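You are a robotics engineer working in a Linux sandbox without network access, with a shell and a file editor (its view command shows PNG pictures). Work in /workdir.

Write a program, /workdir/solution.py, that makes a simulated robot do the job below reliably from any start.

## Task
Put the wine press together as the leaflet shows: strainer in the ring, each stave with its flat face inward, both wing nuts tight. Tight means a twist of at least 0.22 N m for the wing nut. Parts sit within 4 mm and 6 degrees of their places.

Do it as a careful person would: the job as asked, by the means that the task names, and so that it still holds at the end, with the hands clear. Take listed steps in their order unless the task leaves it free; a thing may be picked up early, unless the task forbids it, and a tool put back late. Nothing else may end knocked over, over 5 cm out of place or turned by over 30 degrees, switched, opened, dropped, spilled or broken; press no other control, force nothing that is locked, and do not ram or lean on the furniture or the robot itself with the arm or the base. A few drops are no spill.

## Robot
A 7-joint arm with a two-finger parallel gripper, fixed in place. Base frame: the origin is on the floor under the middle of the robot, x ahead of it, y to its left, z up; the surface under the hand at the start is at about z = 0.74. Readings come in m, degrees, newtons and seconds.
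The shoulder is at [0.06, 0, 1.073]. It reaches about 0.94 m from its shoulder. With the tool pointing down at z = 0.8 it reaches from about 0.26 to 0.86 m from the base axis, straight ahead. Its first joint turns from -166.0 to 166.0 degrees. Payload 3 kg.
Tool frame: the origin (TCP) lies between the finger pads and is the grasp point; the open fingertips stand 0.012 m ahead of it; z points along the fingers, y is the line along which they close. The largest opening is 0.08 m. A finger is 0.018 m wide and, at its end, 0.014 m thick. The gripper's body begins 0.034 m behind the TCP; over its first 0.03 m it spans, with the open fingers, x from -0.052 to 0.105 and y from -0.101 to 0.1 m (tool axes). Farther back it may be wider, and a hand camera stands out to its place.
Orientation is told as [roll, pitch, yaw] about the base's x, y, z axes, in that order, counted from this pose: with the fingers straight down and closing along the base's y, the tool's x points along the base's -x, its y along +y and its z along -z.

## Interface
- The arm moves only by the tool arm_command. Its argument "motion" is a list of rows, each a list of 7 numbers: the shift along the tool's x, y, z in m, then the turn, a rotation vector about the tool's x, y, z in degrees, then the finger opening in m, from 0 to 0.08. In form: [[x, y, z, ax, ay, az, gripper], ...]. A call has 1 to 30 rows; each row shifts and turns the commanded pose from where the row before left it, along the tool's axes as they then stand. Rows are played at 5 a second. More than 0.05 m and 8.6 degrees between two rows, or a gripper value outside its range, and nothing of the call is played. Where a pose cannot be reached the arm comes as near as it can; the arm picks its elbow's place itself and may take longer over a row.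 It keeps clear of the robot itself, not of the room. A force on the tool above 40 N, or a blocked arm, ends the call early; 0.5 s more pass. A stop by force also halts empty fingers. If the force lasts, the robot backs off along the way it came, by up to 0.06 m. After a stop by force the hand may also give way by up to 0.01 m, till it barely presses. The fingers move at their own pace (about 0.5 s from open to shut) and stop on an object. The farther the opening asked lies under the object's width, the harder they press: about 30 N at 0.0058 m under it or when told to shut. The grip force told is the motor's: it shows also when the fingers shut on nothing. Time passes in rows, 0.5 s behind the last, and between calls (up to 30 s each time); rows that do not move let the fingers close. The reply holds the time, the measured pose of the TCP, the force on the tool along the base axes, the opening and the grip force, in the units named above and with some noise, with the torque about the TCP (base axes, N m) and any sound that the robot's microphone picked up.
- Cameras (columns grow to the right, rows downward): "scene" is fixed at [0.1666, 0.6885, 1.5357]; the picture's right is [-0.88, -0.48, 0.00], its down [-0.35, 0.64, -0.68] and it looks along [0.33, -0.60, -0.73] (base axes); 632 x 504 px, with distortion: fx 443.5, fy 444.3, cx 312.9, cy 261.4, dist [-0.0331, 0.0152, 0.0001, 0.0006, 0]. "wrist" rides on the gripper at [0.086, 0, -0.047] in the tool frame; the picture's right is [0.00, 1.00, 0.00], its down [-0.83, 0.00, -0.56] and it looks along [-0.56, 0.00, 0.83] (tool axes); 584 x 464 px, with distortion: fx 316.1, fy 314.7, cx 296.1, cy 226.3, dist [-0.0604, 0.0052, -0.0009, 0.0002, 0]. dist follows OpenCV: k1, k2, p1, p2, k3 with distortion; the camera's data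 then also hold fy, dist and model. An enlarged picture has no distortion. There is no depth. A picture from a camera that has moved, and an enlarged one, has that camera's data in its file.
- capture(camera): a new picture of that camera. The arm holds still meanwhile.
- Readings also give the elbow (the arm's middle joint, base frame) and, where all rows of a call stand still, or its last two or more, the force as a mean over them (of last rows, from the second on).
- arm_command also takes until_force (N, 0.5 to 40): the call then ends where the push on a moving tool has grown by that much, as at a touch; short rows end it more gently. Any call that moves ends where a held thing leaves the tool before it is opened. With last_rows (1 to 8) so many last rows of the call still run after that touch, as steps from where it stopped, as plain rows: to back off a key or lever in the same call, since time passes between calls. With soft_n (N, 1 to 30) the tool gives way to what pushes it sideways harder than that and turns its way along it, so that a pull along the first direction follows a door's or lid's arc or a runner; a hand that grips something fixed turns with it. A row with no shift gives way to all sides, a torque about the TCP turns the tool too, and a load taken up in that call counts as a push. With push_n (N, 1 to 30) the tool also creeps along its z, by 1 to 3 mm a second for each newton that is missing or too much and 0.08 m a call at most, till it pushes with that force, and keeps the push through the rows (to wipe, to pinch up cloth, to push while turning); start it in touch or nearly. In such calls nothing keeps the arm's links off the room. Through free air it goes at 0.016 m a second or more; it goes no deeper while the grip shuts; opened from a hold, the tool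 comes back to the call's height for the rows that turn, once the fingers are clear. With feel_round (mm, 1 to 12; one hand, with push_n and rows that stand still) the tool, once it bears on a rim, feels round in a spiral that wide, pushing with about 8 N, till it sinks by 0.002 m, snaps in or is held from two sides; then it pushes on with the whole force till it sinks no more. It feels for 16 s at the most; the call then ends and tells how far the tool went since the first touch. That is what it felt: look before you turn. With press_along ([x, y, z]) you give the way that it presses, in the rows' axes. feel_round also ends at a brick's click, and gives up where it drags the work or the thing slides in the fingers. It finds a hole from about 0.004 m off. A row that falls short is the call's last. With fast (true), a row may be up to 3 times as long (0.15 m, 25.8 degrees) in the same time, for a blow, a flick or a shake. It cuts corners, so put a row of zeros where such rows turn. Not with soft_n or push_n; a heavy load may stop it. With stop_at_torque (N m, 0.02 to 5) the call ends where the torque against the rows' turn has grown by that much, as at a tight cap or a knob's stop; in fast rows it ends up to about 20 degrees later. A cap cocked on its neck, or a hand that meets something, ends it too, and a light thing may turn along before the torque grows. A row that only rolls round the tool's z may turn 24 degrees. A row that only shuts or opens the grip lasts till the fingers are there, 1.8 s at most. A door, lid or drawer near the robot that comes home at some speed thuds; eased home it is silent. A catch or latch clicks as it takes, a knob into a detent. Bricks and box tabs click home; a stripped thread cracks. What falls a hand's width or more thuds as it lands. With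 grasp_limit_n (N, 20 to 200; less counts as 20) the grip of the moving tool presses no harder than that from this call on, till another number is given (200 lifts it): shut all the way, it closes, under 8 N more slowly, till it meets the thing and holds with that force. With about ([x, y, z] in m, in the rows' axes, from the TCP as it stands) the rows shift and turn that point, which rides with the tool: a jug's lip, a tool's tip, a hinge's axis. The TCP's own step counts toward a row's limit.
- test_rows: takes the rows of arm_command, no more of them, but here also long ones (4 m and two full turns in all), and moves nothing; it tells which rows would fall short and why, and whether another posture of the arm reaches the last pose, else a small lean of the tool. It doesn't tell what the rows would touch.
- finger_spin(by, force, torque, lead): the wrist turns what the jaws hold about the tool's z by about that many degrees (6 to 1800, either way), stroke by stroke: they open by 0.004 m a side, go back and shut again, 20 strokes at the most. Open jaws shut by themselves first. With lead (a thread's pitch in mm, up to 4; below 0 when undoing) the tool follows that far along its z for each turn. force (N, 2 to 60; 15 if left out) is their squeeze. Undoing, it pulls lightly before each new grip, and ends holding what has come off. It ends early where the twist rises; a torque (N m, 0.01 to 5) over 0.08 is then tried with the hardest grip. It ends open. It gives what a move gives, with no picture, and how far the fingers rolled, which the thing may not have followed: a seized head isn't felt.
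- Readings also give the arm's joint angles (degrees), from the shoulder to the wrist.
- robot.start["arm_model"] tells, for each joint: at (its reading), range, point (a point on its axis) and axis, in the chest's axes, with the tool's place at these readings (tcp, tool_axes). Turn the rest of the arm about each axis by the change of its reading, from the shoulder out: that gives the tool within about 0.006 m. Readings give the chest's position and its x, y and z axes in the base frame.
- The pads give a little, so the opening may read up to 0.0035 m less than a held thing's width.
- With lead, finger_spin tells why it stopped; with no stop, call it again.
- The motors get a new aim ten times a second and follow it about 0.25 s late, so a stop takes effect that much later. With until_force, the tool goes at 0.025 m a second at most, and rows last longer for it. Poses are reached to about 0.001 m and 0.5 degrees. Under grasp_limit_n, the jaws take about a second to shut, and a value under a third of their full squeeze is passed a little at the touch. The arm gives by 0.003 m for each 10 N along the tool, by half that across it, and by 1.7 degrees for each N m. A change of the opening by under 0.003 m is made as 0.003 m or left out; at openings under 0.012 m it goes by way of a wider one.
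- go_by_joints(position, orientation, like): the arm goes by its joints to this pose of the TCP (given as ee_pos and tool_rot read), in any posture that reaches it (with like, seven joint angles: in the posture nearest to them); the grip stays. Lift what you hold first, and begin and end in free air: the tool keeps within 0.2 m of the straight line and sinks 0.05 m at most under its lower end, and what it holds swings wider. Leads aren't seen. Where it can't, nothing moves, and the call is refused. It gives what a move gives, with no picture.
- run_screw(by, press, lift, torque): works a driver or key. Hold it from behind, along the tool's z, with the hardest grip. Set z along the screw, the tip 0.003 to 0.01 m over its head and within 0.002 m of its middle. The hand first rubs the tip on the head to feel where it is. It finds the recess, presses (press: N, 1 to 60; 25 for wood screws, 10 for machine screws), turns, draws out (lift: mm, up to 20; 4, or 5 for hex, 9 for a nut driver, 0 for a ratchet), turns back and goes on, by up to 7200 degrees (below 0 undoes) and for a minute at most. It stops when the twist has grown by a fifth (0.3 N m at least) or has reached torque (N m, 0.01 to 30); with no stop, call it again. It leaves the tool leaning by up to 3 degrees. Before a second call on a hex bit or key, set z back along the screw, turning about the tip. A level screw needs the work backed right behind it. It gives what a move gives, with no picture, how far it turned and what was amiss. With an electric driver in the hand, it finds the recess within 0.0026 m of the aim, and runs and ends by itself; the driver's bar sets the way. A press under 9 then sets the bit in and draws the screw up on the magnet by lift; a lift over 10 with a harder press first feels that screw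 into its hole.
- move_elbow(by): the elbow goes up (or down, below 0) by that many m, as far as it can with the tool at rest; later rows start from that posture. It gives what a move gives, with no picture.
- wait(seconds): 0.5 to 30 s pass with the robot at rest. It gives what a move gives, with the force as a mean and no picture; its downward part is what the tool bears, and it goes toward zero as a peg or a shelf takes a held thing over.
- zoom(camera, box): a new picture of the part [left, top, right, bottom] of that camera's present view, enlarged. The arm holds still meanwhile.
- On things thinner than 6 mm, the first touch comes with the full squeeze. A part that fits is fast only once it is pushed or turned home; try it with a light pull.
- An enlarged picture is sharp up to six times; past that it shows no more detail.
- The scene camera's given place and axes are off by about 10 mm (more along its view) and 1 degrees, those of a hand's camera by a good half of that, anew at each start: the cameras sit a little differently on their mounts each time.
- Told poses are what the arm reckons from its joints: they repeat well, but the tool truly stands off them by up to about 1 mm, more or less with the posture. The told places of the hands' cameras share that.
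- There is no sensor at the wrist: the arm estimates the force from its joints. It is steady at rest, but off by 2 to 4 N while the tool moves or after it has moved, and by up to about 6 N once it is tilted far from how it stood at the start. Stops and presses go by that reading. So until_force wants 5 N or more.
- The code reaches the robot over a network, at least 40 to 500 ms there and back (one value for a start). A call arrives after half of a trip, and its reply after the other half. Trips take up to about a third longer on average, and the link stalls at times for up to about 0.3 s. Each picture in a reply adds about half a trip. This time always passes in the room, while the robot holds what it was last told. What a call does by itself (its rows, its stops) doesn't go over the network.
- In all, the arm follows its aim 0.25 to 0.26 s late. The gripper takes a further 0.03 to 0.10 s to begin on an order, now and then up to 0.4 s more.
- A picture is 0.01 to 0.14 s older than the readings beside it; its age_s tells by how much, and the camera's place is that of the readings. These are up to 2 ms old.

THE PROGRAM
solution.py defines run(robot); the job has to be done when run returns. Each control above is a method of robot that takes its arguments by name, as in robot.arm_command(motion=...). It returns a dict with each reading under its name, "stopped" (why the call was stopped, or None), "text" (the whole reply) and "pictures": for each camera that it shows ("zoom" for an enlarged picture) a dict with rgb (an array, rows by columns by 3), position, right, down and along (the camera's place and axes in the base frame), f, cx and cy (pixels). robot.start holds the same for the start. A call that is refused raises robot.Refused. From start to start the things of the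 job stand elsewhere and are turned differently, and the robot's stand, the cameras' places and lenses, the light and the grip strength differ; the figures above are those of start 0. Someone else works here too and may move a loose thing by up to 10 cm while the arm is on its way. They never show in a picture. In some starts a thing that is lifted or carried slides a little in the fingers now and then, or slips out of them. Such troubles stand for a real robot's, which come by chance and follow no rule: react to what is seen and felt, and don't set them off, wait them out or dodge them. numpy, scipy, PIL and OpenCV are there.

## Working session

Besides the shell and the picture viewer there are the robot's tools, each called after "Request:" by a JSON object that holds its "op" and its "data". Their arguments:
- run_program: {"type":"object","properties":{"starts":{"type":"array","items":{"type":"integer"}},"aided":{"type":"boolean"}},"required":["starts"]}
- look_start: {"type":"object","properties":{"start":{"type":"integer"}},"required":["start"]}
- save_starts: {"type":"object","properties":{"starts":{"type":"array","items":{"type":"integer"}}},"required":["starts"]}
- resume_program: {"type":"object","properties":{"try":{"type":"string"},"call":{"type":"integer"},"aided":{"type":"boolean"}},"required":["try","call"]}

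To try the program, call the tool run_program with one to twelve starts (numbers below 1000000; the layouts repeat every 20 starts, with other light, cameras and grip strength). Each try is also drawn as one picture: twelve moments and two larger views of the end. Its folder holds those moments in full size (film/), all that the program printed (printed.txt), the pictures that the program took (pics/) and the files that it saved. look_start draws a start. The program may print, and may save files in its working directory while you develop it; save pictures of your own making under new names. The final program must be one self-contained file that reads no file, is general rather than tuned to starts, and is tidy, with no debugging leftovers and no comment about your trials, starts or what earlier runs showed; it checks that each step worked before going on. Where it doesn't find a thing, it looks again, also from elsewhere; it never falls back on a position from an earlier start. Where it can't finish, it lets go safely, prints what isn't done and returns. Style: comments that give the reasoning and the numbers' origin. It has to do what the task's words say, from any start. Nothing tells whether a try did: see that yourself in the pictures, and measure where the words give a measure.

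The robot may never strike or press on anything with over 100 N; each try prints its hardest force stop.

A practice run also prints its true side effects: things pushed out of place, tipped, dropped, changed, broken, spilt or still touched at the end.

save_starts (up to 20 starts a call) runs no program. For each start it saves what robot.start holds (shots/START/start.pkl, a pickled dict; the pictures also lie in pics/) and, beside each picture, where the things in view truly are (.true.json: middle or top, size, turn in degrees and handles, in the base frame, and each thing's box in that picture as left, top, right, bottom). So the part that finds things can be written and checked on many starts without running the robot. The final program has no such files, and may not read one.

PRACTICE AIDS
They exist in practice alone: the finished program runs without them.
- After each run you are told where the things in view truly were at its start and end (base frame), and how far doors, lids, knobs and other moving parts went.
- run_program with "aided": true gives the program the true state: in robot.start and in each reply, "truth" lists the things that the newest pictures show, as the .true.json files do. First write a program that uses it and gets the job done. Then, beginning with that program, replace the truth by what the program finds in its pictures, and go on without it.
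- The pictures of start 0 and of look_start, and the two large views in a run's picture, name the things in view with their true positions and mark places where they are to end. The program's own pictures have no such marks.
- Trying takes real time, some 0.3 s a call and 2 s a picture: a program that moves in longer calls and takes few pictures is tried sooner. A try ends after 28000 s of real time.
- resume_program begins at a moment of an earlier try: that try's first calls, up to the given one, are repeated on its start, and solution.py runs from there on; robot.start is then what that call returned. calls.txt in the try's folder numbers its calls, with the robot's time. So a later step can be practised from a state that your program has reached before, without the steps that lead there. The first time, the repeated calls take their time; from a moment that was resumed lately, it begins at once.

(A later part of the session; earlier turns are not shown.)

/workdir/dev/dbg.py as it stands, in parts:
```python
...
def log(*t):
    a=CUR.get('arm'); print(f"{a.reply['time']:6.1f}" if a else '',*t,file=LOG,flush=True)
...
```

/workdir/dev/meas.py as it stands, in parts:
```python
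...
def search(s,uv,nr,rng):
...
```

```bash
cd /workdir; grep -v "  fit\|  choose\|  feel\|review\|  grip\|^.\{7\}bring\|^.\{7\}let_go\|^.\{7\}set_in\|^.\{7\}take" runs/025_start6/log.txt | cut -c1-210 | head -150
```

```text
   0.0 ===== finding the parts 0
  19.4 survey  34s 
  45.0 identify ring 12s True
  45.0 identify ring 12s True
  45.0 find ring 12s 
  45.0 find ring 12s 
  75.1 calibrate  29s 
  79.8 identify pan 3s True
  79.8 identify pan 3s True
  79.8 find pan 3s 
  79.8 find pan 3s 
  84.3 identify crossbar 3s True
  84.3 identify crossbar 3s True
  84.3 find crossbar 3s 
  84.3 find crossbar 3s 
  89.6 identify rack 3s True
  89.6 identify rack 3s True
  89.6 find rack 3s 
  89.6 find rack 3s 
  96.1 count_staves  8s 
  96.1 ===== ring 0
 140.2 inspect ring 2s (array([0.0003, 0.0005, 0.0009]), np.float64(0.20062606968978214))
 140.2 ===== strainer 0
 184.3 inspect strainer 2s (array([-0.    ,  0.0009, -0.0006]), np.float64(0.41606579126665166))
 184.3 ===== stave 1 0
 203.4   STOP 4 {} | p [0.8123 0.2256 0.8732] pol [99. -1. -0.] F [0.8, 0.9, -1.4] T [-0.22, -0.08, 0.04] w 0.0 stopped in row 4: the held thing left the tool; th
 203.4 !! take the arm did not get to its aim (stopped in row 4: the held thing left the tool; the commanded pose is now the measured one)
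 206.0 recover  3s 
 206.0 ===== stave 1 1
 246.5 inspect stave 2s (array([ 0.0005,  0.0005, -0.0002]), np.float64(0.6038141883864676))
 246.5 ===== stave 2 0
 270.7   STOP 4 {} | p [0.738  0.377  0.8737] pol [-93.  -0.   0.] F [0.2, -0.4, -0.9] T [-0.19, -0.07, -0.17] w 0.0 stopped in row 4: the held thing left the tool; th
 270.7 !! take the arm did not get to its aim (stopped in row 4: the held thing left the tool; the commanded pose is now the measured one)
 273.3 recover  3s 
 273.3 ===== stave 2 1
 289.4   STOP 3 {} | p [0.7619 0.3273 0.8737] pol [-89.  -1.   0.] F [0.5, 0.5, -0.8] T [-0.03, -0.05, -0.2] w 0.0 stopped in row 3: the held thing left the tool; th
 289.4 !! take the arm did not get to its aim (stopped in row 3: the held thing left the tool; the commanded pose is now the measured one)
 292.0 recover  3s 
 292.0 ===== stave 2 2
 376.2 inspect stave 2s (array([ 0.0001,  0.0003, -0.0001]), np.float64(0.5123027939176144))
 376.2 ===== stave 3 0
 400.5 !! set_in injected drop
 402.9 recover  1s 
 402.9 ===== stave 3 1
 419.1   STOP 3 {} | p [0.6904 0.3543 0.8737] pol [-93.  -1.   0.] F [0.3, 1.5, -2.1] T [-0.24, -0.12, 0.03] w 0.0 stopped in row 3: the held thing left the tool; th
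 419.1 !! take the arm did not get to its aim (stopped in row 3: the held thing left the tool; the commanded pose is now the measured one)
 421.7 recover  2s 
 421.7 ===== stave 3 2
 441.0   STOP 28 {} | p [0.6693 0.3232 1.055 ] pol [-53.  -0.   0.] F [1.3, 0.0, -1.3] T [0.11, 0.15, -0.02] w 0.0 stopped in row 11: the held thing left the tool; t
 441.0   SOUND ['heard: thud']
 441.0 !! bring the arm did not get to its aim (stopped in row 11: the held thing left the tool; the commanded pose is now the measured one)
 441.0 !! set_in the arm did not get to its aim (stopped in row 11: the held thing left the tool; the commanded pose is now the measured one)
 443.1 recover  1s 
 443.1 ===== stave 3 3
 487.7 inspect stave 2s (array([-0.0006, -0.0005, -0.0005]), np.float64(0.4800598292086535))
 487.7 ===== stave 4 0
 532.9 inspect stave 2s (array([-0.0001, -0.0001, -0.0001]), np.float64(0.3406354452228656))
 532.9 ===== stave 5 0
 556.3 !! set_in injected drop
 558.5 recover  1s 
 558.5 ===== stave 5 1
 573.6   UNTWIST [-0.5 -0.3  0.2][ 0.   0.2 -0.1] [59.5, -1.7, -12.0, 128.9, 5.9, 53.7, 78.0] | p [0.3991 0.3866 1.0176] pol [-83.   5.   1.] F [0.1, 0.8, -1.2] T [-0.17, 0.03, 0.06] w 0.0 
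 588.5 scan stave 37s 
 621.3 identify stave 19s False
 639.3   UNTWIST [0.3 0.3 0.5][ 0.3 -0.1 -0.1] [42.1, 4.6, -15.1, 121.4, 7.3, 55.7, 75.0] | p [0.5439 0.2623 1.0161] pol [-81.   5.   1.] F [0.8, 0.4, -1.2] T [-0.19, 0.09, 0.04] w 0.0 
 653.6 scan stave 35s 
 687.9 cross_cuts stave 0s 1.0
 687.9 cross_cuts stave 0s 0.5686274509803921
 687.9 cross_cuts stave 0s 0.8771929824561403
 687.9 cross_cuts stave 0s 1.0
 687.9 cross_cuts stave 0s 0.6666666666666666
 687.9 cross_cuts stave 0s 0.9166666666666666
 687.9 identify stave 17s True
 687.9   TRUTH (np.float64(0.5), 102, 18.0) believed [[0.6387 0.3099 0.7694] yaw 20.1 lean 102.5]
 687.9 find stave 110s 
 687.9 !! choose no pose of the hand is both in reach and clear
 687.9 !! take no pose of the hand is both in reach and clear
 687.9 !! set_down no pose of the hand is both in reach and clear
 698.9 recover  5s 
 698.9 ===== stave 5 2
 745.8 inspect stave 2s (array([ 0.0001,  0.0001, -0.0005]), np.float64(0.7078045425140848))
 745.8 ===== stave 6 0
 770.0 scan stave 31s 
 805.2 cross_cuts stave 0s 0.8
 805.2 cross_cuts stave 0s 0.0
 805.2 cross_cuts stave 0s 0.0
 805.2 cross_cuts stave 0s 0.6666666666666666
 805.2 cross_cuts stave 0s 0.0
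 805.2 cross_cuts stave 0s 0.0
 805.2 identify stave 19s True
 805.2   TRUTH (np.float64(0.8), 0, -154.0) believed [[0.6902 0.3546 0.7447] yaw -150.1 lean 0.4]
 805.2 find stave 52s 
 861.5 inspect stave 2s (array([ 0.0004, -0.0002,  0.0003]), np.float64(0.5033543291001238))
 861.5 ===== stave 7 0
 883.3 scan stave 33s 
 917.1 cross_cuts stave 0s 0.5
 917.1 cross_cuts stave 0s 0.6153846153846154
 917.1 cross_cuts stave 0s 0.9444444444444444
 917.1 cross_cuts stave 0s 0.5
 917.1 cross_cuts stave 0s 0.6774193548387096
 917.1 cross_cuts stave 0s 0.9545454545454546
 917.1 identify stave 22s True
 917.1   TRUTH (np.float64(1.0), 90, -159.0) believed [[0.7309 0.4066 0.7469] yaw 38.7 lean 89.6]
 917.1 find stave 56s 
 930.8 !! take the hand met something on its way to the stave
 930.8 !! set_down the hand met something on its way to the stave
 933.4 recover  3s 
 933.4 ===== stave 7 1
 957.2 scan stave 32s 
 992.9 identify stave 20s False
1009.3 cross_cuts stave 0s 0.6111111111111112
1009.3 cross_cuts stave 0s 0.6086956521739131
1009.3 cross_cuts stave 0s 0.0
1009.3 cross_cuts stave 0s 0.631578947368421
1009.3 cross_cuts stave 0s 0.7777777777777778
1009.3 cross_cuts stave 0s 0.0
1009.3 identify stave 12s True
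1009.3   TRUTH (np.float64(0.9), 0, -154.0) believed [[0.8111 0.2263 0.8501] yaw -150.4 lean 179.1]
1009.3 find stave 66s 
1038.1   STOP 25 {} | p [0.2393 0.4945 1.0493] pol [ 18. -15.  45.] F [1.3, 0.6, -0.3] T [-0.16, 0.05, -0.37] w 0.0 stopped in row 24: the held thing left the tool; t
1038.1   SOUND ['heard: thud']
1038.1 !! bring the arm did not get to its aim (stopped in row 24: the held thing left the tool; the commanded pose is now the measured one)
1038.1 !! set_in the arm did not get to its aim (stopped in row 24: the held thing left the tool; the commanded pose is now the measured one)
1038.1 !! set_down the arm did not get to its aim (stopped in row 24: the held thing left the tool; the commanded pose is now the measured one)
1040.2 recover  1s 
1040.2 ===== stave 7 2
1061.9 scan stave 31s 
1098.0 cross_cuts stave 0s 0.0
1098.0 cross_cuts stave 0s 0.75
1098.0 cross_cuts stave 0s 0.6875
1098.0 cross_cuts stave 0s 0.0
1098.0 cross_cuts stave 0s 0.7571428571428571
1098.0 cross_cuts stave 0s 0.5
1098.0 identify stave 21s True
1098.0   TRUTH (np.float64(1.1), 5, -154.0) believed [[0.7394 0.2536 0.7454] yaw -151.3 lean 4.7]
1098.0 find stave 54s 
1158.5 inspect stave 2s (array([ 0.0003, -0.0002,  0.0004]), np.float64(0.7202524094316587))
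1158.5 ===== stave 8 0
1184.9 scan stave 35s 
1219.4 cross_cuts stave 0s 0.7
1219.4 cross_cuts stave 0s 0.9130434782608695
1219.4 cross_cuts stave 0s 0.0
1219.4 cross_cuts stave 0s 0.47368421052631576
1219.4 cross_cuts stave 0s 0.972972972972973
1219.4 cross_cuts stave 0s 0.0
1219.4 identify stave 22s True
1219.4   TRUTH (np.float64(0.6), 0, -154.0) believed [[0.7376 0.3776 0.745 ] yaw -151.1 lean 0.3]
1219.4 find stave 58s 
1274.5 inspect stave 2s (array([0.0001, 0.0002, 0.0004]), np.float64(0.2115630290875145))
1274.5 ===== stave 9 0
```

```bash
cd /workdir; for r in 025_start6 025_start15; do echo $r; grep -B2 -A1 "  grip 0.0 " runs/$r/log.txt | grep -v "^--\|  fit" | cut -c1-175 | awk '/feel/{f=$0} /grip 0.0 /{g=$0; getline n; split(f,a,"left"); print substr(g,1,150), "<<", substr(a[2],1,18), ">>", substr(n,8,12)}' ; done; grep -n "" runs/025_start6/calls.txt | sed -n '150,165p' | cut -c1-200
```

```text
025_start6
 115.3   grip 0.0 30.8 | p [0.2581 0.559  0.7623] pol [87. -0. -0.] F [-1.1, -0.3, 0.1] T [0.04, -0.3, -0.09] w 0.0211  <<  [-0.2 -0.6 -0.6]  >> take ring 13
 156.8   grip 0.0 30.7 | p [0.8488 0.1135 0.7658] pol [52.  9. -7.] F [0.6, 0.1, -0.4] T [-0.05, 0.11, 0.06] w 0.018  <<  [-0.2 -0.6 -0.6]  >> take straine
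 202.1   grip 0.0 30.7 | p [0.8122 0.2262 0.8496] pol [99. -1. -0.] F [0.3, 0.1, 0.0] T [-0.14, 0.0, -0.09] w 0.0094  <<  [-0.1 -0.3  0.2]  >>   STOP 4 {} 
 220.5   grip 0.0 30.8 | p [0.7876 0.276  0.8498] pol [95.  0.  0.] F [1.0, 0.1, 1.3] T [-0.06, 0.08, -0.07] w 0.0094  <<  [-0.1  0.4  0.1]  >> take stave 1
 269.2   grip 0.0 30.8 | p [0.7378 0.3774 0.8492] pol [-93.  -0.   0.] F [0.4, 0.2, -0.4] T [-0.11, -0.11, -0.22] w 0.0094  <<  [ 0.1 -0.4  0.5]  >>   STOP 4 {} 
 288.1   grip 0.0 31.1 | p [0.7613 0.3265 0.8499] pol [-89.  -1.   0.] F [0.4, 1.1, 0.8] T [-0.22, 0.01, 0.02] w 0.0094  <<  [ 0.9  0.4 -0.1]  >>   STOP 3 {} 
 306.6   grip 0.0 31.1 | p [0.7641 0.2021 0.8497] pol [-80.  -1.  -0.] F [1.0, 0.5, 2.2] T [-0.08, -0.07, -0.09] w 0.0094  <<  [0.2 0.1 0.2] | p >> take stave 1
 394.2   grip 0.0 30.6 | p [0.7399 0.2527 0.8491] pol [-84.   0.  -0.] F [0.2, 1.3, 0.3] T [-0.21, -0.01, 0.15] w 0.0094  <<  [ 0.1 -0.   0.4]  >> take stave 1
 400.5   grip 0.0 22.3 | p [0.7414 0.2598 0.8975] pol [-85.   0.  -0.] F [2.1, 0.0, -2.3] T [-0.02, 0.03, -0.12] w 0.0  <<  [ 0.1 -0.   0.4]  >> !! set_in in
 417.4   grip 0.0 30.3 | p [0.6905 0.355  0.8503] pol [-93.  -1.   0.] F [2.0, 1.7, 2.7] T [-0.17, -0.08, -0.06] w 0.0094  <<  [ 1.   0.3 -0. ]  >>   STOP 3 {} 
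 436.2   grip 0.0 31.0 | p [0.7153 0.3028 0.8493] pol [-89.  -0.  -0.] F [1.1, 0.1, -0.5] T [-0.18, 0.08, -0.06] w 0.0094  <<  [-0.1  0.9 -0. ]  >> take stave 1
 457.6   grip 0.0 31.7 | p [0.717  0.1807 0.8493] pol [-79.  -1.   0.] F [1.3, 0.1, 0.2] T [-0.11, 0.14, -0.07] w 0.0094  <<  [ 0.3 -0.6  0.3]  >> take stave 1
 503.6   grip 0.0 30.8 | p [0.6939 0.2312 0.85  ] pol [96. -0. -0.] F [0.6, 0.8, -0.6] T [-0.11, -0.01, 0.12] w 0.0094  <<  [-0.  -0.1 -0.5]  >> take stave 1
 548.0   grip 0.0 30.9 | p [0.6435 0.332  0.8498] pol [-94.  -0.   0.] F [0.9, 1.2, 0.1] T [-0.18, 0.25, 0.09] w 0.0094  <<  [-0.4  0.2 -0.1]  >> take stave 1
 556.3   grip 0.0 22.0 | p [0.4597 0.3455 1.077 ] pol [-131.   -0.   -0.] F [0.9, -0.5, -1.1] T [0.05, 0.13, 0.02] w 0.0  <<  [-0.4  0.2 -0.1]  >> !! set_in in
 713.4   grip 0.0 31.1 | p [0.6689 0.2812 0.8496] pol [-89.  -1.   0.] F [1.8, 1.3, -1.2] T [-0.16, 0.29, 0.04] w 0.0094  <<  [-0.1 -0.  -0.3]  >> take stave 1
 822.9   grip 0.0 30.2 | p [0.6947 0.3494 0.849 ] pol [90.  1.  0.] F [0.3, -0.2, 1.7] T [0.01, 0.08, -0.03] w 0.0094  <<  [ 0.1  0.5 -0. ]  >> take stave 1
1031.0   grip 0.0 30.6 | p [0.7992 0.2194 0.8395] pol [  9.   6. -40.] F [-0.7, 0.7, -1.2] T [-0.16, -0.19, -0.06] w 0.0233  <<  [ 0.2  0.5 -0.5]  >> take stave 1
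1115.6   grip 0.0 30.9 | p [0.7316 0.2484 0.8488] pol [-84.   1.  -5.] F [1.1, 2.4, 0.7] T [-0.13, 0.2, 0.0] w 0.0094  <<  [ 0.1 -0.2  0.5]  >> take stave 1
1237.0   grip 0.0 31.4 | p [0.7376 0.3787 0.8498] pol [ 86. -10.   1.] F [1.5, 1.3, -1.2] T [-0.13, 0.24, -0.03] w 0.0094  <<  [-0.7  0.1  0.2]  >> take stave 1
1347.7   grip 0.0 31.2 | p [0.7632 0.326  0.8493] pol [92. -0.  0.] F [0.1, 0.0, -0.3] T [0.01, 0.06, 0.0] w 0.0094  <<  [-0.2  0.3  0. ]  >>   STOP 4 {} 
1371.7   grip 0.0 31.2 | p [0.7154 0.4469 0.7559] pol [77.  9. -6.] F [0.2, 0.0, -0.5] T [0.12, 0.15, 0.05] w 0.0236  <<  [0.  0.1 0.2] | p >> take stave 2
1446.7   grip 0.0 31.5 | p [0.6091 0.0757 0.7569] pol [ 52. -25.  18.] F [1.9, 1.2, 1.3] T [-0.17, 0.25, 0.0] w 0.0235  <<  [-0.1 -0.   0.2]  >> take stave 1
1608.9   grip 0.0 31.0 | p [0.7579 0.3132 0.8393] pol [94. 41. -3.] F [-2.1, -0.4, -0.8] T [0.08, 0.2, 0.21] w 0.0124  <<  [-0.1 -0.5  0.1]  >> take stave 1
025_start15
 116.5   grip 0.0 24.8 | p [0.3877 0.2498 0.7633] pol [-73.   0.   0.] F [0.5, 0.3, 2.2] T [-0.02, 0.2, 0.05] w 0.021  <<  [-0.3 -0.2 -0.6]  >> take ring 12
 155.2   grip 0.0 25.0 | p [0.5333 0.1735 0.7677] pol [-20.  -0.   0.] F [0.3, -1.1, 2.7] T [0.16, 0.08, 0.02] w 0.0175  <<  [-0.3 -0.2 -0.6]  >> take straine
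 194.5   grip 0.0 24.8 | p [0.8058 0.2114 0.8504] pol [-61.  -1.  -1.] F [1.2, -0.3, 2.1] T [-0.07, 0.12, 0.09] w 0.0094  <<  [-0.1 -0.1  0.2]  >> take stave 1
 237.8   grip 0.0 25.1 | p [0.7657 0.2507 0.8502] pol [115.  -0.  -0.] F [2.1, 1.2, 2.7] T [-0.03, 0.23, 0.03] w 0.0094  <<  [ 0.1  0.4 -0.1]  >> take stave 1
 280.1   grip 0.0 25.3 | p [0.769  0.175  0.8498] pol [-59.  -1.  -0.] F [1.4, 0.8, 2.3] T [-0.03, 0.1, 0.04] w 0.0094  <<  [-0.2 -0.3  0.7]  >> take stave 1
 286.1   grip 0.0 17.6 | p [0.767  0.1818 0.8977] pol [-60.  -1.  -0.] F [0.7, 0.8, 0.7] T [-0.14, 0.21, 0.02] w 0.0  <<  [-0.2 -0.3  0.7]  >> !! set_in in
 302.0   grip 0.0 25.2 | p [0.7271 0.2909 0.8507] pol [-69.  -1.   0.] F [1.3, -1.2, 2.0] T [0.05, 0.22, 0.13] w 0.0094  <<  [-0.5 -0.4 -0.2]  >> take stave 1
 356.1   grip 0.0 24.6 | p [0.6853 0.3309 0.8516] pol [107.  -9.  -3.] F [1.0, -0.3, 1.7] T [-0.01, 0.19, 0.02] w 0.0094  <<  [ 0.8 -0.1  0. ]  >> take stave 1
 396.0   grip 0.0 25.5 | p [0.7292 0.214  0.8507] pol [117.   1.   0.] F [0.7, -0.6, 2.8] T [-0.05, 0.17, 0.05] w 0.0094  <<  [-0.1  0.  -0.2]  >> take stave 1
 436.2   grip 0.0 24.9 | p [0.7321 0.1372 0.8506] pol [123.  -0.   0.] F [2.1, -1.1, 1.9] T [-0.07, 0.18, 0.06] w 0.0094  <<  [-0.3  0.4 -0.3]  >> take stave 1
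 443.2   grip 0.0 17.4 | p [0.7174 0.1962 1.0783] pol [79. -0. -0.] F [1.6, -0.9, 0.2] T [0.06, 0.12, -0.09] w 0.0  <<  [-0.3  0.4 -0.3]  >> !! set_in in
 458.3   grip 0.0 24.8 | p [0.6891 0.254  0.851 ] pol [113.   0.   0.] F [2.0, -0.3, 2.3] T [0.0, 0.33, 0.11] w 0.0094  <<  [ 0.7 -0.3 -0.4]  >> take stave 1
 495.1   grip 0.0 24.6 | p [0.6503 0.2932 0.8505] pol [108.   0.   0.] F [2.4, -0.1, 1.3] T [-0.05, 0.23, 0.04] w 0.0094  <<  [-0.3  0.3 -0.2]  >> take stave 1
 562.5   grip 0.0 25.1 | p [0.6915 0.1783 0.8501] pol [119.  -0.   0.] F [0.9, -0.4, 2.9] T [-0.05, 0.07, 0.06] w 0.0094  <<  [ 0.3 -0.4 -0.1]  >> take stave 1
 612.5   grip 0.0 25.6 | p [0.6525 0.2169 0.8503] pol [114.   0.   0.] F [2.0, 0.2, 2.3] T [-0.04, 0.13, -0.05] w 0.0095  <<  [ 0.2  0.1 -0.2]  >> take stave 1
 629.6   grip 0.0 24.9 | p [0.6131 0.257  0.8497] pol [110.   1.   0.] F [1.4, -0.1, 3.4] T [0.06, 0.2, 0.11] w 0.0094  <<  [ 0.3 -0.   0.7]  >> take stave 1
 751.2   grip 0.0 24.5 | p [0.7632 0.1679 0.8502] pol [-59.   3.  -4.] F [1.4, -1.4, 2.6] T [-0.13, 0.13, -0.08] w 0.0094  <<  [-0.5  0.8 -0.2]  >> take stave 1
 757.2   grip 0.0 17.5 | p [0.7611 0.1752 0.958 ] pol [-60.   3.  -4.] F [1.8, -0.5, 0.2] T [-0.03, 0.25, 0.02] w 0.0  <<  [-0.5  0.8 -0.2]  >> !! set_in in
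1012.6   grip 0.0 25.1 | p [0.7007 0.0747 0.7569] pol [ -2.  -0. -10.] F [1.0, 0.0, 1.7] T [-0.08, 0.02, -0.09] w 0.0235  <<  [ 0.3  0.  -0.1]  >> take stave 1
1070.7   grip 0.0 24.6 | p [0.3221 0.3633 0.7554] pol [126.  -1.  -1.] F [0.8, -0.5, 2.2] T [0.12, 0.08, -0.07] w 0.0237  <<  [0.3 0.7 0.2] | p >> take stave 1
1127.2   grip 0.0 24.7 | p [0.3234 0.3634 0.7549] pol [126.  -1.  -0.] F [1.0, 0.0, 2.0] T [-0.02, -0.04, -0.05] w 0.0237  <<  [0.1 0.1 0.5] | p >> take stave 1
1182.8   grip 0.0 24.9 | p [0.3247 0.3639 0.7559] pol [126.  -1.  -0.] F [0.8, 0.7, 2.9] T [-0.16, 0.1, 0.01] w 0.0237  <<  [ 0.4  0.3 -0.6]  >> take stave 1
1239.3   grip 0.0 25.4 | p [0.3253 0.364  0.755 ] pol [126.  -1.  -1.] F [2.0, -0.2, 2.7] T [0.05, 0.22, 0.07] w 0.0237  <<  [-0.2 -0.1  0.3]  >> take stave 2
1296.2   grip 0.0 25.1 | p [0.3246 0.3642 0.7555] pol [126.  -1.  -1.] F [-0.3, 0.6, 1.9] T [-0.07, -0.04, -0.03] w 0.0237  <<  [ 0.2 -0.1 -0.4]  >> take stave 2
150:150 204.5 s arm_command
151:151 206.0 s arm_command
152:152 206.3 s test_rows
153:153 208.2 s arm_command
154:154 209.3 s arm_command
155:155 209.5 s capture
156:156 209.9 s zoom
157:157 211.4 s arm_command
158:158 213.0 s arm_command
159:159 214.1 s arm_command
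160:160 214.3 s zoom
161:161 215.6 s arm_command
162:162 218.3 s arm_command
163:163 219.4 s arm_command
164:164 220.5 s arm_command
165:165 221.8 s arm_command
```

```bash
cd /workdir; f(){ grep -v "  fit\|  choose\|  feel\|review\|  grip\|^.\{7\}bring\|^.\{7\}let_go\|^.\{7\}set_in\|^.\{7\}take\|recover" $1 | sed 's/np.float64//g' | cut -c1-190; }; f runs/025_start6/log.txt | awk '$1>1274' ; echo; f runs/025_start15/log.txt | awk '$1>700'
```

```text
1274.5 inspect stave 2s (array([0.0001, 0.0002, 0.0004]), (0.2115630290875145))
1274.5 ===== stave 9 0
1295.9 scan stave 31s 
1330.1 cross_cuts stave 0s 0.6333333333333333
1330.1 cross_cuts stave 0s 0.7291666666666666
1330.1 cross_cuts stave 0s 0.9375
1330.1 cross_cuts stave 0s 0.45
1330.1 cross_cuts stave 0s 0.9166666666666666
1330.1 cross_cuts stave 0s 0.0
1330.1 identify stave 22s True
1330.1   TRUTH ((0.9), 0, -155.0) believed [[0.7612 0.3267 0.7446] yaw -151.8 lean 0.3]
1330.1 find stave 55s 
1349.0   STOP 4 {} | p [0.7631 0.326  0.8738] pol [91. -0.  0.] F [0.4, 1.4, -1.0] T [-0.13, -0.08, 0.04] w 0.0 stopped in row 4: the held thing left the tool; th
1349.0 !! take the arm did not get to its aim (stopped in row 4: the held thing left the tool; the commanded pose is now the measured one)
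1351.6 ===== stave 9 1
1412.4   UNTWIST [0.1 0.5 0.3][ 0.  -0.1  0.3] [88.2, -22.4, -83.2, 135.9, -26.0, 31.0, -187.3] | p [0.6048 0.0611 1.0175] pol [203.   8. -18.] F [-0.1, 1.0, -1.2] T [-0.2, 0.16, 0.05] w 0.0
1425.8 cross_cuts stave 0s 0.75
1425.8 cross_cuts stave 0s 0.5853658536585366
1425.8 cross_cuts stave 0s 0.5
1425.8 cross_cuts stave 0s 0.9
1425.8 cross_cuts stave 0s 0.0
1425.8 cross_cuts stave 0s 0.5
1425.8 identify stave 22s True
1425.8   TRUTH ((0.3), 90, -30.0) believed [[0.5699 0.0097 0.7477] yaw -53.8 lean 90.1]
1425.8 find stave 24s 
1425.8 set_down stave 71s 
1456.9   UNTWIST [-0.4 -0.1  0.6][-0.  -0.3 -0.1] [77.4, -37.6, -74.5, 155.2, 1.7, -16.4, -43.7] | p [0.5881 0.0514 1.0804] pol [ 25.  25. -55.] F [1.3, 0.3, -3.2] T [0.03, -0.09, 0.15] w 0.
1463.3   STOP 10 {} | p [0.588  0.0515 0.9632] pol [ 25.  26. -55.] F [-0.9, -0.1, -3.0] T [0.0, -0.22, 0.12] w 0.0235 
1463.3 !! set_in the arm did not get to its aim (out of reach)
1463.3 !! set_down the arm did not get to its aim (out of reach)
1476.1   UNTWIST [-0.3  0.2  0.3][ 0.3 -0.1  0. ] [-30.5, 6.2, 18.0, 119.4, 57.8, 81.7, -126.3] | p [0.5963 0.0467 1.0796] pol [85. 61. -6.] F [-1.4, -1.0, -2.7] T [0.46, 0.12, 0.27] w 0.023
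1518.5 cross_cuts stave 0s 0.0
1518.5 cross_cuts stave 0s 0.85
1518.5 cross_cuts stave 0s 0.7659574468085106
1518.5 cross_cuts stave 0s 0.0
1518.5 cross_cuts stave 0s 0.95
1518.5 cross_cuts stave 0s 0.6290322580645161
1518.5 identify stave 16s True
1518.5   TRUTH ((0.3), 0, 92.0) believed [[0.5961 0.0567 0.7396] yaw 92.1 lean 0.1]
1518.5 find stave 18s 
1518.5 set_down stave 51s 
1518.5 ===== stave 9 2
1549.1   UNTWIST [0.1 0.  0.3][ 0.   0.1 -0. ] [38.5, -3.2, -13.5, 137.1, -13.0, 27.1, -154.4] | p [0.5598 0.2298 1.0192] pol [165.  -5. -19.] F [0.3, 0.3, -2.6] T [0.01, -0.09, 0.1] w 0.036
1553.3 scan stave 38s 
1589.8 cross_cuts stave 0s 0.6875
1589.8 cross_cuts stave 0s 0.7894736842105263
1589.8 cross_cuts stave 0s 0.0
1589.8 cross_cuts stave 0s 0.5952380952380952
1589.8 cross_cuts stave 0s 0.9
1589.8 cross_cuts stave 0s 0.0
1589.8 identify stave 22s True
1589.8   TRUTH ((1.7), 5, -154.0) believed [[0.7539 0.3225 0.8491] yaw -152.5 lean 174.6]
1589.8 find stave 61s 
1626.5   UNTWIST [ 0.1  0.3 -0.2][-0.3  0.1  0. ] [22.7, -12.2, -31.3, 150.1, -9.0, -9.2, -180.9] | p [ 0.6067 -0.061   1.0941] pol [186.   5. -50.] F [0.9, -0.3, -3.6] T [-0.27, -0.37, -0.0
1634.6   STOP 10 {} | p [ 0.6752 -0.0691  0.9531] pol [185.   4. -53.] F [0.8, -0.1, -3.7] T [-0.12, -0.23, 0.15] w 0.0122 
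1634.6 !! set_in the arm did not get to its aim (out of reach)
1634.6 !! set_down the arm did not get to its aim (out of reach)
1637.0 ===== stave 9 3
1637.0 !! choose no pose of the hand is both in reach and clear
1637.0 !! bring no pose of the hand is both in reach and clear
1637.0 !! set_in no pose of the hand is both in reach and clear
1662.0   STOP 39 {} | p [0.4693 0.1227 1.0534] pol [130. -11. -44.] F [1.6, -0.1, -2.8] T [-0.17, -0.11, -0.14] w 0.0122 
1662.9   STOP 2 {} | p [0.4684 0.1228 1.0532] pol [130. -11. -44.] F [0.6, 0.6, -2.6] T [-0.14, -0.33, -0.14] w 0.0122 
1663.8   STOP 2 {} | p [0.4684 0.1228 1.0532] pol [130. -11. -44.] F [0.6, 0.6, -2.7] T [-0.13, -0.34, -0.14] w 0.0122 
1666.0 ===== stave 9 5
1668.3   STOP 2 {} | p [0.4684 0.1228 1.0532] pol [130. -11. -44.] F [0.7, 0.6, -2.3] T [-0.14, -0.33, -0.14] w 0.0303 
1668.3   SOUND ['heard: thud']
1668.3 !! set_in the arm did not get to its aim (out of reach)
1669.4   SOUND ['heard: thud']
1673.5   STOP 25 {} | p [0.4684 0.1228 1.0532] pol [130. -11. -44.] F [0.7, 0.6, -2.4] T [-0.14, -0.34, -0.15] w 0.0303 
1674.5   STOP 2 {} | p [0.4684 0.1228 1.0532] pol [130. -11. -44.] F [0.6, 0.6, -2.4] T [-0.14, -0.34, -0.15] w 0.0303 
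1675.4   STOP 2 {} | p [0.4684 0.1228 1.0532] pol [130. -11. -44.] F [0.6, 0.6, -2.4] T [-0.15, -0.35, -0.16] w 0.0303 
1681.4   UNTWIST [-0.  -0.3  0.3][-0.2  0.1 -0.1] [42.6, 19.3, 26.1, 95.7, 26.4, 108.2, 40.5] | p [0.1626 0.4962 1.0976] pol [-50.  42.  34.] F [1.2, -0.9, 0.5] T [0.14, 0.22, -0.12] w 0.030
1716.1   UNTWIST [ 0.   0.2 -0.5][-0.  -0.1 -0.1] [80.5, 5.1, 3.4, 116.3, -1.0, 63.6, -185.7] | p [0.1211 0.5468 1.0374] pol [187.  -1.   5.] F [0.1, 0.3, -1.0] T [0.1, 0.15, -0.08] w 0.0241
1736.6 identify stave 23s False
1760.2 scan stave 29s 
1793.2 cross_cuts stave 0s 0.46875
1793.2 cross_cuts stave 0s 0.35294117647058826
1793.2 cross_cuts stave 0s 0.5
1793.2 cross_cuts stave 0s 0.8181818181818182
1793.2 cross_cuts stave 0s 0.4166666666666667
1793.2 cross_cuts stave 0s 0.8461538461538461
1793.2 identify stave 21s True
1793.2   TRUTH ((1.2), 90, -163.0) believed [[0.169  0.4824 0.7449] yaw 20.7 lean 90.1]
1793.2 find stave 74s 
1793.2 set_down stave 98s 

 729.8 cross_cuts stave 0s 0.75
 729.8 cross_cuts stave 0s 0.7142857142857143
 729.8 cross_cuts stave 0s 0.0
 729.8 cross_cuts stave 0s 0.7272727272727273
 729.8 cross_cuts stave 0s 0.34375
 729.8 cross_cuts stave 0s 0.0
 729.8 identify stave 19s True
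 729.8   TRUTH ((1.3), 5, -135.0) believed [[0.7687 0.1753 0.7463] yaw -134.8 lean 5.4]
 729.8 find stave 53s 
 757.2 !! set_in injected drop
 759.0 ===== stave 10 1
 777.4 scan stave 31s 
 813.1 cross_cuts stave 0s 0.4411764705882353
 813.1 cross_cuts stave 0s 0.358974358974359
 813.1 cross_cuts stave 0s 0.9411764705882353
 813.1 cross_cuts stave 0s 0.7647058823529411
 813.1 cross_cuts stave 0s 0.5238095238095238
 813.1 cross_cuts stave 0s 0.7058823529411765
 813.1 identify stave 24s True
 813.1   TRUTH ((1.7), 92, -135.0) believed [[0.6847 0.2264 0.7672] yaw -128.8 lean 91.7]
 813.1 find stave 57s 
 830.3 !! take the hand met something on its way to the stave
 830.3 !! set_down the hand met something on its way to the stave
 832.5 ===== stave 10 2
 854.0 scan stave 34s 
 891.9 cross_cuts stave 0s 0.4
 891.9 cross_cuts stave 0s 0.6666666666666666
 891.9 cross_cuts stave 0s 0.4
 891.9 cross_cuts stave 0s 0.6
 891.9 cross_cuts stave 0s 0.6727272727272727
 891.9 cross_cuts stave 0s 0.6666666666666666
 891.9 identify stave 24s True
 891.9   TRUTH ((2.3), 102, 45.0) believed [[0.6985 0.1515 0.7676] yaw 50.2 lean 101.9]
 891.9 find stave 60s 
 914.2   UNTWIST [ 0.2 -0.1  0.5][ 0.1  0.1 -0.1] [80.7, -33.9, -87.1, 151.5, -44.6, -7.9, -182.6] | p [0.5761 0.0678 1.0406] pol [204.  25. -46.] F [0.7, 1.1, 0.8] T [-0.22, 0.11, -0.36] w 
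 920.0   STOP 9 {} | p [0.5764 0.0668 0.8505] pol [204.  25. -44.] F [1.1, 1.1, 1.3] T [-0.3, 0.17, -0.29] w 0.034 
 920.0 !! take the arm did not get to its aim (out of reach)
 920.0 !! set_down the arm did not get to its aim (out of reach)
 922.4 ===== stave 10 3
 935.7   UNTWIST [-0.1 -0.1  0.5][ 0.  -0.2 -0.1] [18.2, 4.7, -3.6, 117.8, 0.3, 61.3, -0.2] | p [0.5924 0.1378 1.033 ] pol [ 0. -0.  4.] F [1.4, -0.1, 2.0] T [-0.06, 0.25, -0.02] w 0.034 
 955.4 scan stave 39s 
 994.3 cross_cuts stave 0s 0.7058823529411765
 994.3 cross_cuts stave 0s 0.43243243243243246
 994.3 cross_cuts stave 0s 0.7647058823529411
 994.3 cross_cuts stave 0s 0.5588235294117647
 994.3 cross_cuts stave 0s 0.7142857142857143
 994.3 cross_cuts stave 0s 0.5588235294117647
 994.3 identify stave 24s True
 994.3   TRUTH ((2.0), 90, -175.0) believed [[0.6722 0.072  0.7457] yaw -81.7 lean 90.0]
 994.3 find stave 64s 
1050.1 cross_cuts stave 0s 0.8823529411764706
1050.1 cross_cuts stave 0s 0.4864864864864865
1050.1 cross_cuts stave 0s 0.7647058823529411
1050.1 cross_cuts stave 0s 0.6176470588235294
1050.1 cross_cuts stave 0s 0.7073170731707317
1050.1 cross_cuts stave 0s 0.5882352941176471
1050.1 identify stave 13s True
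1050.1   TRUTH ((2.0), 90, 102.0) believed [[0.2706 0.3635 0.7458] yaw -78.0 lean 90.0]
1050.1 find stave 14s 
1050.1 set_down stave 52s 
1106.7 cross_cuts stave 0s 0.7352941176470589
1106.7 cross_cuts stave 0s 0.5675675675675675
1106.7 cross_cuts stave 0s 0.7058823529411765
1106.7 cross_cuts stave 0s 0.6176470588235294
1106.7 cross_cuts stave 0s 0.5
1106.7 cross_cuts stave 0s 0.5882352941176471
1106.7 identify stave 13s True
1106.7   TRUTH ((2.0), 90, -117.0) believed [[0.2717 0.3636 0.7459] yaw -74.9 lean 90.0]
1106.7 find stave 14s 
1106.7 set_down stave 54s 
1162.0 cross_cuts stave 0s 0.8235294117647058
1162.0 cross_cuts stave 0s 0.7027027027027027
1162.0 cross_cuts stave 0s 0.8235294117647058
1162.0 cross_cuts stave 0s 0.6470588235294118
1162.0 cross_cuts stave 0s 0.4
1162.0 cross_cuts stave 0s 0.5
1162.0 identify stave 13s True
1162.0   TRUTH ((2.4), 90, 175.0) believed [[0.2733 0.364  0.7456] yaw -47.4 lean 90.1]
1162.0 find stave 14s 
1162.0 set_down stave 52s 
1218.0 cross_cuts stave 0s 0.8529411764705882
1218.0 cross_cuts stave 0s 0.7297297297297297
1218.0 cross_cuts stave 0s 0.8235294117647058
1218.0 cross_cuts stave 0s 0.6470588235294118
1218.0 cross_cuts stave 0s 0.65
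1218.0 cross_cuts stave 0s 0.5588235294117647
1218.0 identify stave 13s True
1218.0   TRUTH ((2.4), 90, 111.0) believed [[0.2729 0.3634 0.7459] yaw -103.5 lean 90.0]
1218.0 find stave 15s 
1218.0 set_down stave 53s 
1275.3 cross_cuts stave 0s 0.7352941176470589
1275.3 cross_cuts stave 0s 0.8378378378378378
1275.3 cross_cuts stave 0s 0.8235294117647058
1275.3 cross_cuts stave 0s 0.5882352941176471
1275.3 cross_cuts stave 0s 0.575
1275.3 cross_cuts stave 0s 0.6176470588235294
1275.3 identify stave 13s True
1275.3   TRUTH ((2.3), 90, -157.0) believed [[0.273  0.3642 0.7455] yaw -15.7 lean 90.1]
1275.3 find stave 15s 
1275.3 set_down stave 55s 
1331.9 cross_cuts stave 0s 0.7941176470588235
1331.9 cross_cuts stave 0s 0.5945945945945946
1331.9 cross_cuts stave 0s 0.8157894736842105
1331.9 cross_cuts stave 0s 0.7058823529411765
1331.9 cross_cuts stave 0s 0.675
1331.9 cross_cuts stave 0s 0.5
1331.9 identify stave 14s True
1331.9   TRUTH ((1.9), 90, 118.0) believed [[0.2722 0.3636 0.7457] yaw -68.3 lean 90.0]
1331.9 find stave 15s 
1331.9 set_down stave 55s 
1335.7 ===== stave 10 4
1365.8 !! take the stave is no longer where it was
1365.8 !! set_down the stave is no longer where it was
1368.5 ===== stave 10 5
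1368.5 !! choose no pose of the hand is both in reach and clear
1368.5 !! take no pose of the hand is both in reach and clear
1368.5 !! set_down no pose of the hand is both in reach and clear
```

```bash
cd /workdir; python3 - <<'EOF'
import glob,re
import numpy as np
for f in sorted(glob.glob('runs/0[12]*/log.txt')):
    L=open(f).read().split('\n'); out=[]; n=0; slips=sum('left the tool' in l and 'STOP' in l or 'w 0.0 stopped' in l for l in L); grips=sum('  grip 0.0 ' in l and 'w 0.0 ' not in l for l in L)
    for l in L:
        m=re.search(r'^\s*([\d.]+)\s+fit (\S*) pic \d+ HELD ([\d.]+) \[(.*?)\]\[(.*?)\]',l)
        if m:
            d=np.array(m[4].split(),float); r=np.array(m[5].split(),float); n+=1
            if float(m[3])>.6 and (abs(d[2])>1.5 or abs(r).max()>3): out.append((m[1],m[2][4:],m[3],d[2],abs(r).max()))
    if grips: print(f[5:-8],'grips',grips,'slips',slips,'held fits',n,[tuple(map(str,o)) for o in out][:8])
EOF
```

```text
017_start0 grips 3 slips 0 held fits 2 []
018_start0 grips 18 slips 1 held fits 78 [('414.2', 'stave', '0.87', '-1.9', '0.8'), ('490.4', 'stave', '0.92', '-2.3', '1.8'), ('719.0', 'hoop', '0.71', '-6.0', '1.6')]
019_start11 grips 2 slips 0 held fits 6 [('177.2', 'wingnut', '0.8', '2.4', '2.4')]
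019_start2 grips 16 slips 1 held fits 35 [('165.7', 'wingnut', '0.71', '-0.4', '10.1'), ('174.0', 'wingnut', '0.64', '0.6', '9.4'), ('174.0', 'wingnut', '0.66', '-0.4', '10.2'), ('642.6', 'wingnut', '0.65', '-0.2', '9.2'), ('642.6', 'wingnut', '0.62', '-1.1', '10.8'), ('651.3', 'wingnut', '0.65', '0.7', '9.8'), ('651.3', 'wingnut', '0.65', '-0.3', '10.2'), ('655.6', 'wingnut', '0.65', '-0.1', '9.8')]
020_start11 grips 3 slips 0 held fits 21 [('153.0', 'wingnut', '0.61', '-1.2', '9.7'), ('153.0', 'wingnut', '0.62', '-0.3', '10.2'), ('160.7', 'wingnut', '0.61', '-1.2', '9.0'), ('165.8', 'wingnut', '0.64', '-0.8', '10.1'), ('165.8', 'wingnut', '0.66', '-0.1', '9.8'), ('165.8', 'wingnut', '0.62', '-1.5', '19.0')]
020_start16 grips 6 slips 14 held fits 49 [('172.1', 'wingnut', '0.65', '-1.8', '1.1'), ('172.1', 'wingnut', '0.67', '-2.0', '1.1'), ('172.1', 'wingnut', '0.73', '-3.0', '10.5'), ('180.7', 'wingnut', '0.61', '-0.4', '9.0'), ('180.7', 'wingnut', '0.65', '0.5', '10.1'), ('185.2', 'wingnut', '0.67', '-1.2', '9.8'), ('185.2', 'wingnut', '0.68', '0.1', '9.9'), ('255.2', 'wingnut', '0.69', '-0.0', '4.1')]
022_start12 grips 4 slips 0 held fits 0 []
022_start4 grips 4 slips 0 held fits 0 []
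023_start11 grips 9 slips 1 held fits 35 [('323.9', 'strainer', '0.92', '-0.9', '4.6'), ('452.1', 'stave', '0.86', '-2.9', '0.8'), ('506.5', 'stave', '0.68', '-1.6', '2.1'), ('506.5', 'stave', '0.74', '-0.6', '9.7'), ('513.6', 'stave', '0.64', '-3.0', '4.3'), ('513.6', 'stave', '0.65', '-2.2', '3.5'), ('513.6', 'stave', '0.66', '-7.7', '10.6'), ('590.2', 'stave', '0.75', '-4.0', '0.3')]
023_start6 grips 16 slips 0 held fits 56 [('239.7', 'stave', '0.84', '-2.2', '0.1'), ('248.9', 'stave', '0.87', '-3.0', '0.3'), ('253.8', 'stave', '0.87', '2.8', '0.2'), ('655.8', 'stave', '0.86', '-1.9', '0.2'), ('699.4', 'stave', '0.78', '-3.3', '0.4'), ('731.7', 'stave', '0.86', '-1.8', '0.6')]
025_start15 grips 21 slips 1 held fits 71 [('320.8', 'stave', '0.85', '-3.6', '0.7'), ('500.6', 'stave', '0.78', '-0.5', '3.4'), ('516.4', 'stave', '0.63', '-5.3', '0.3'), ('516.4', 'stave', '0.65', '-1.2', '9.5'), ('516.4', 'stave', '0.63', '-9.3', '12.8'), ('516.4', 'stave', '0.67', '-6.8', '13.0'), ('521.0', 'stave', '0.74', '1.7', '6.0'), ('577.1', 'stave', '0.68', '-4.1', '4.2')]
025_start6 grips 22 slips 7 held fits 72 [('481.1', 'stave', '0.9', '-0.1', '3.2'), ('830.7', 'stave', '0.77', '-2.1', '1.6'), ('1253.2', 'stave', '0.73', '-2.7', '7.1'), ('1258.8', 'stave', '0.7', '1.4', '3.5'), ('1258.8', 'stave', '0.67', '-1.4', '7.4'), ('1258.8', 'stave', '0.69', '-4.2', '12.3'), ('1631.5', 'stave', '0.85', '0.7', '3.9')]
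```

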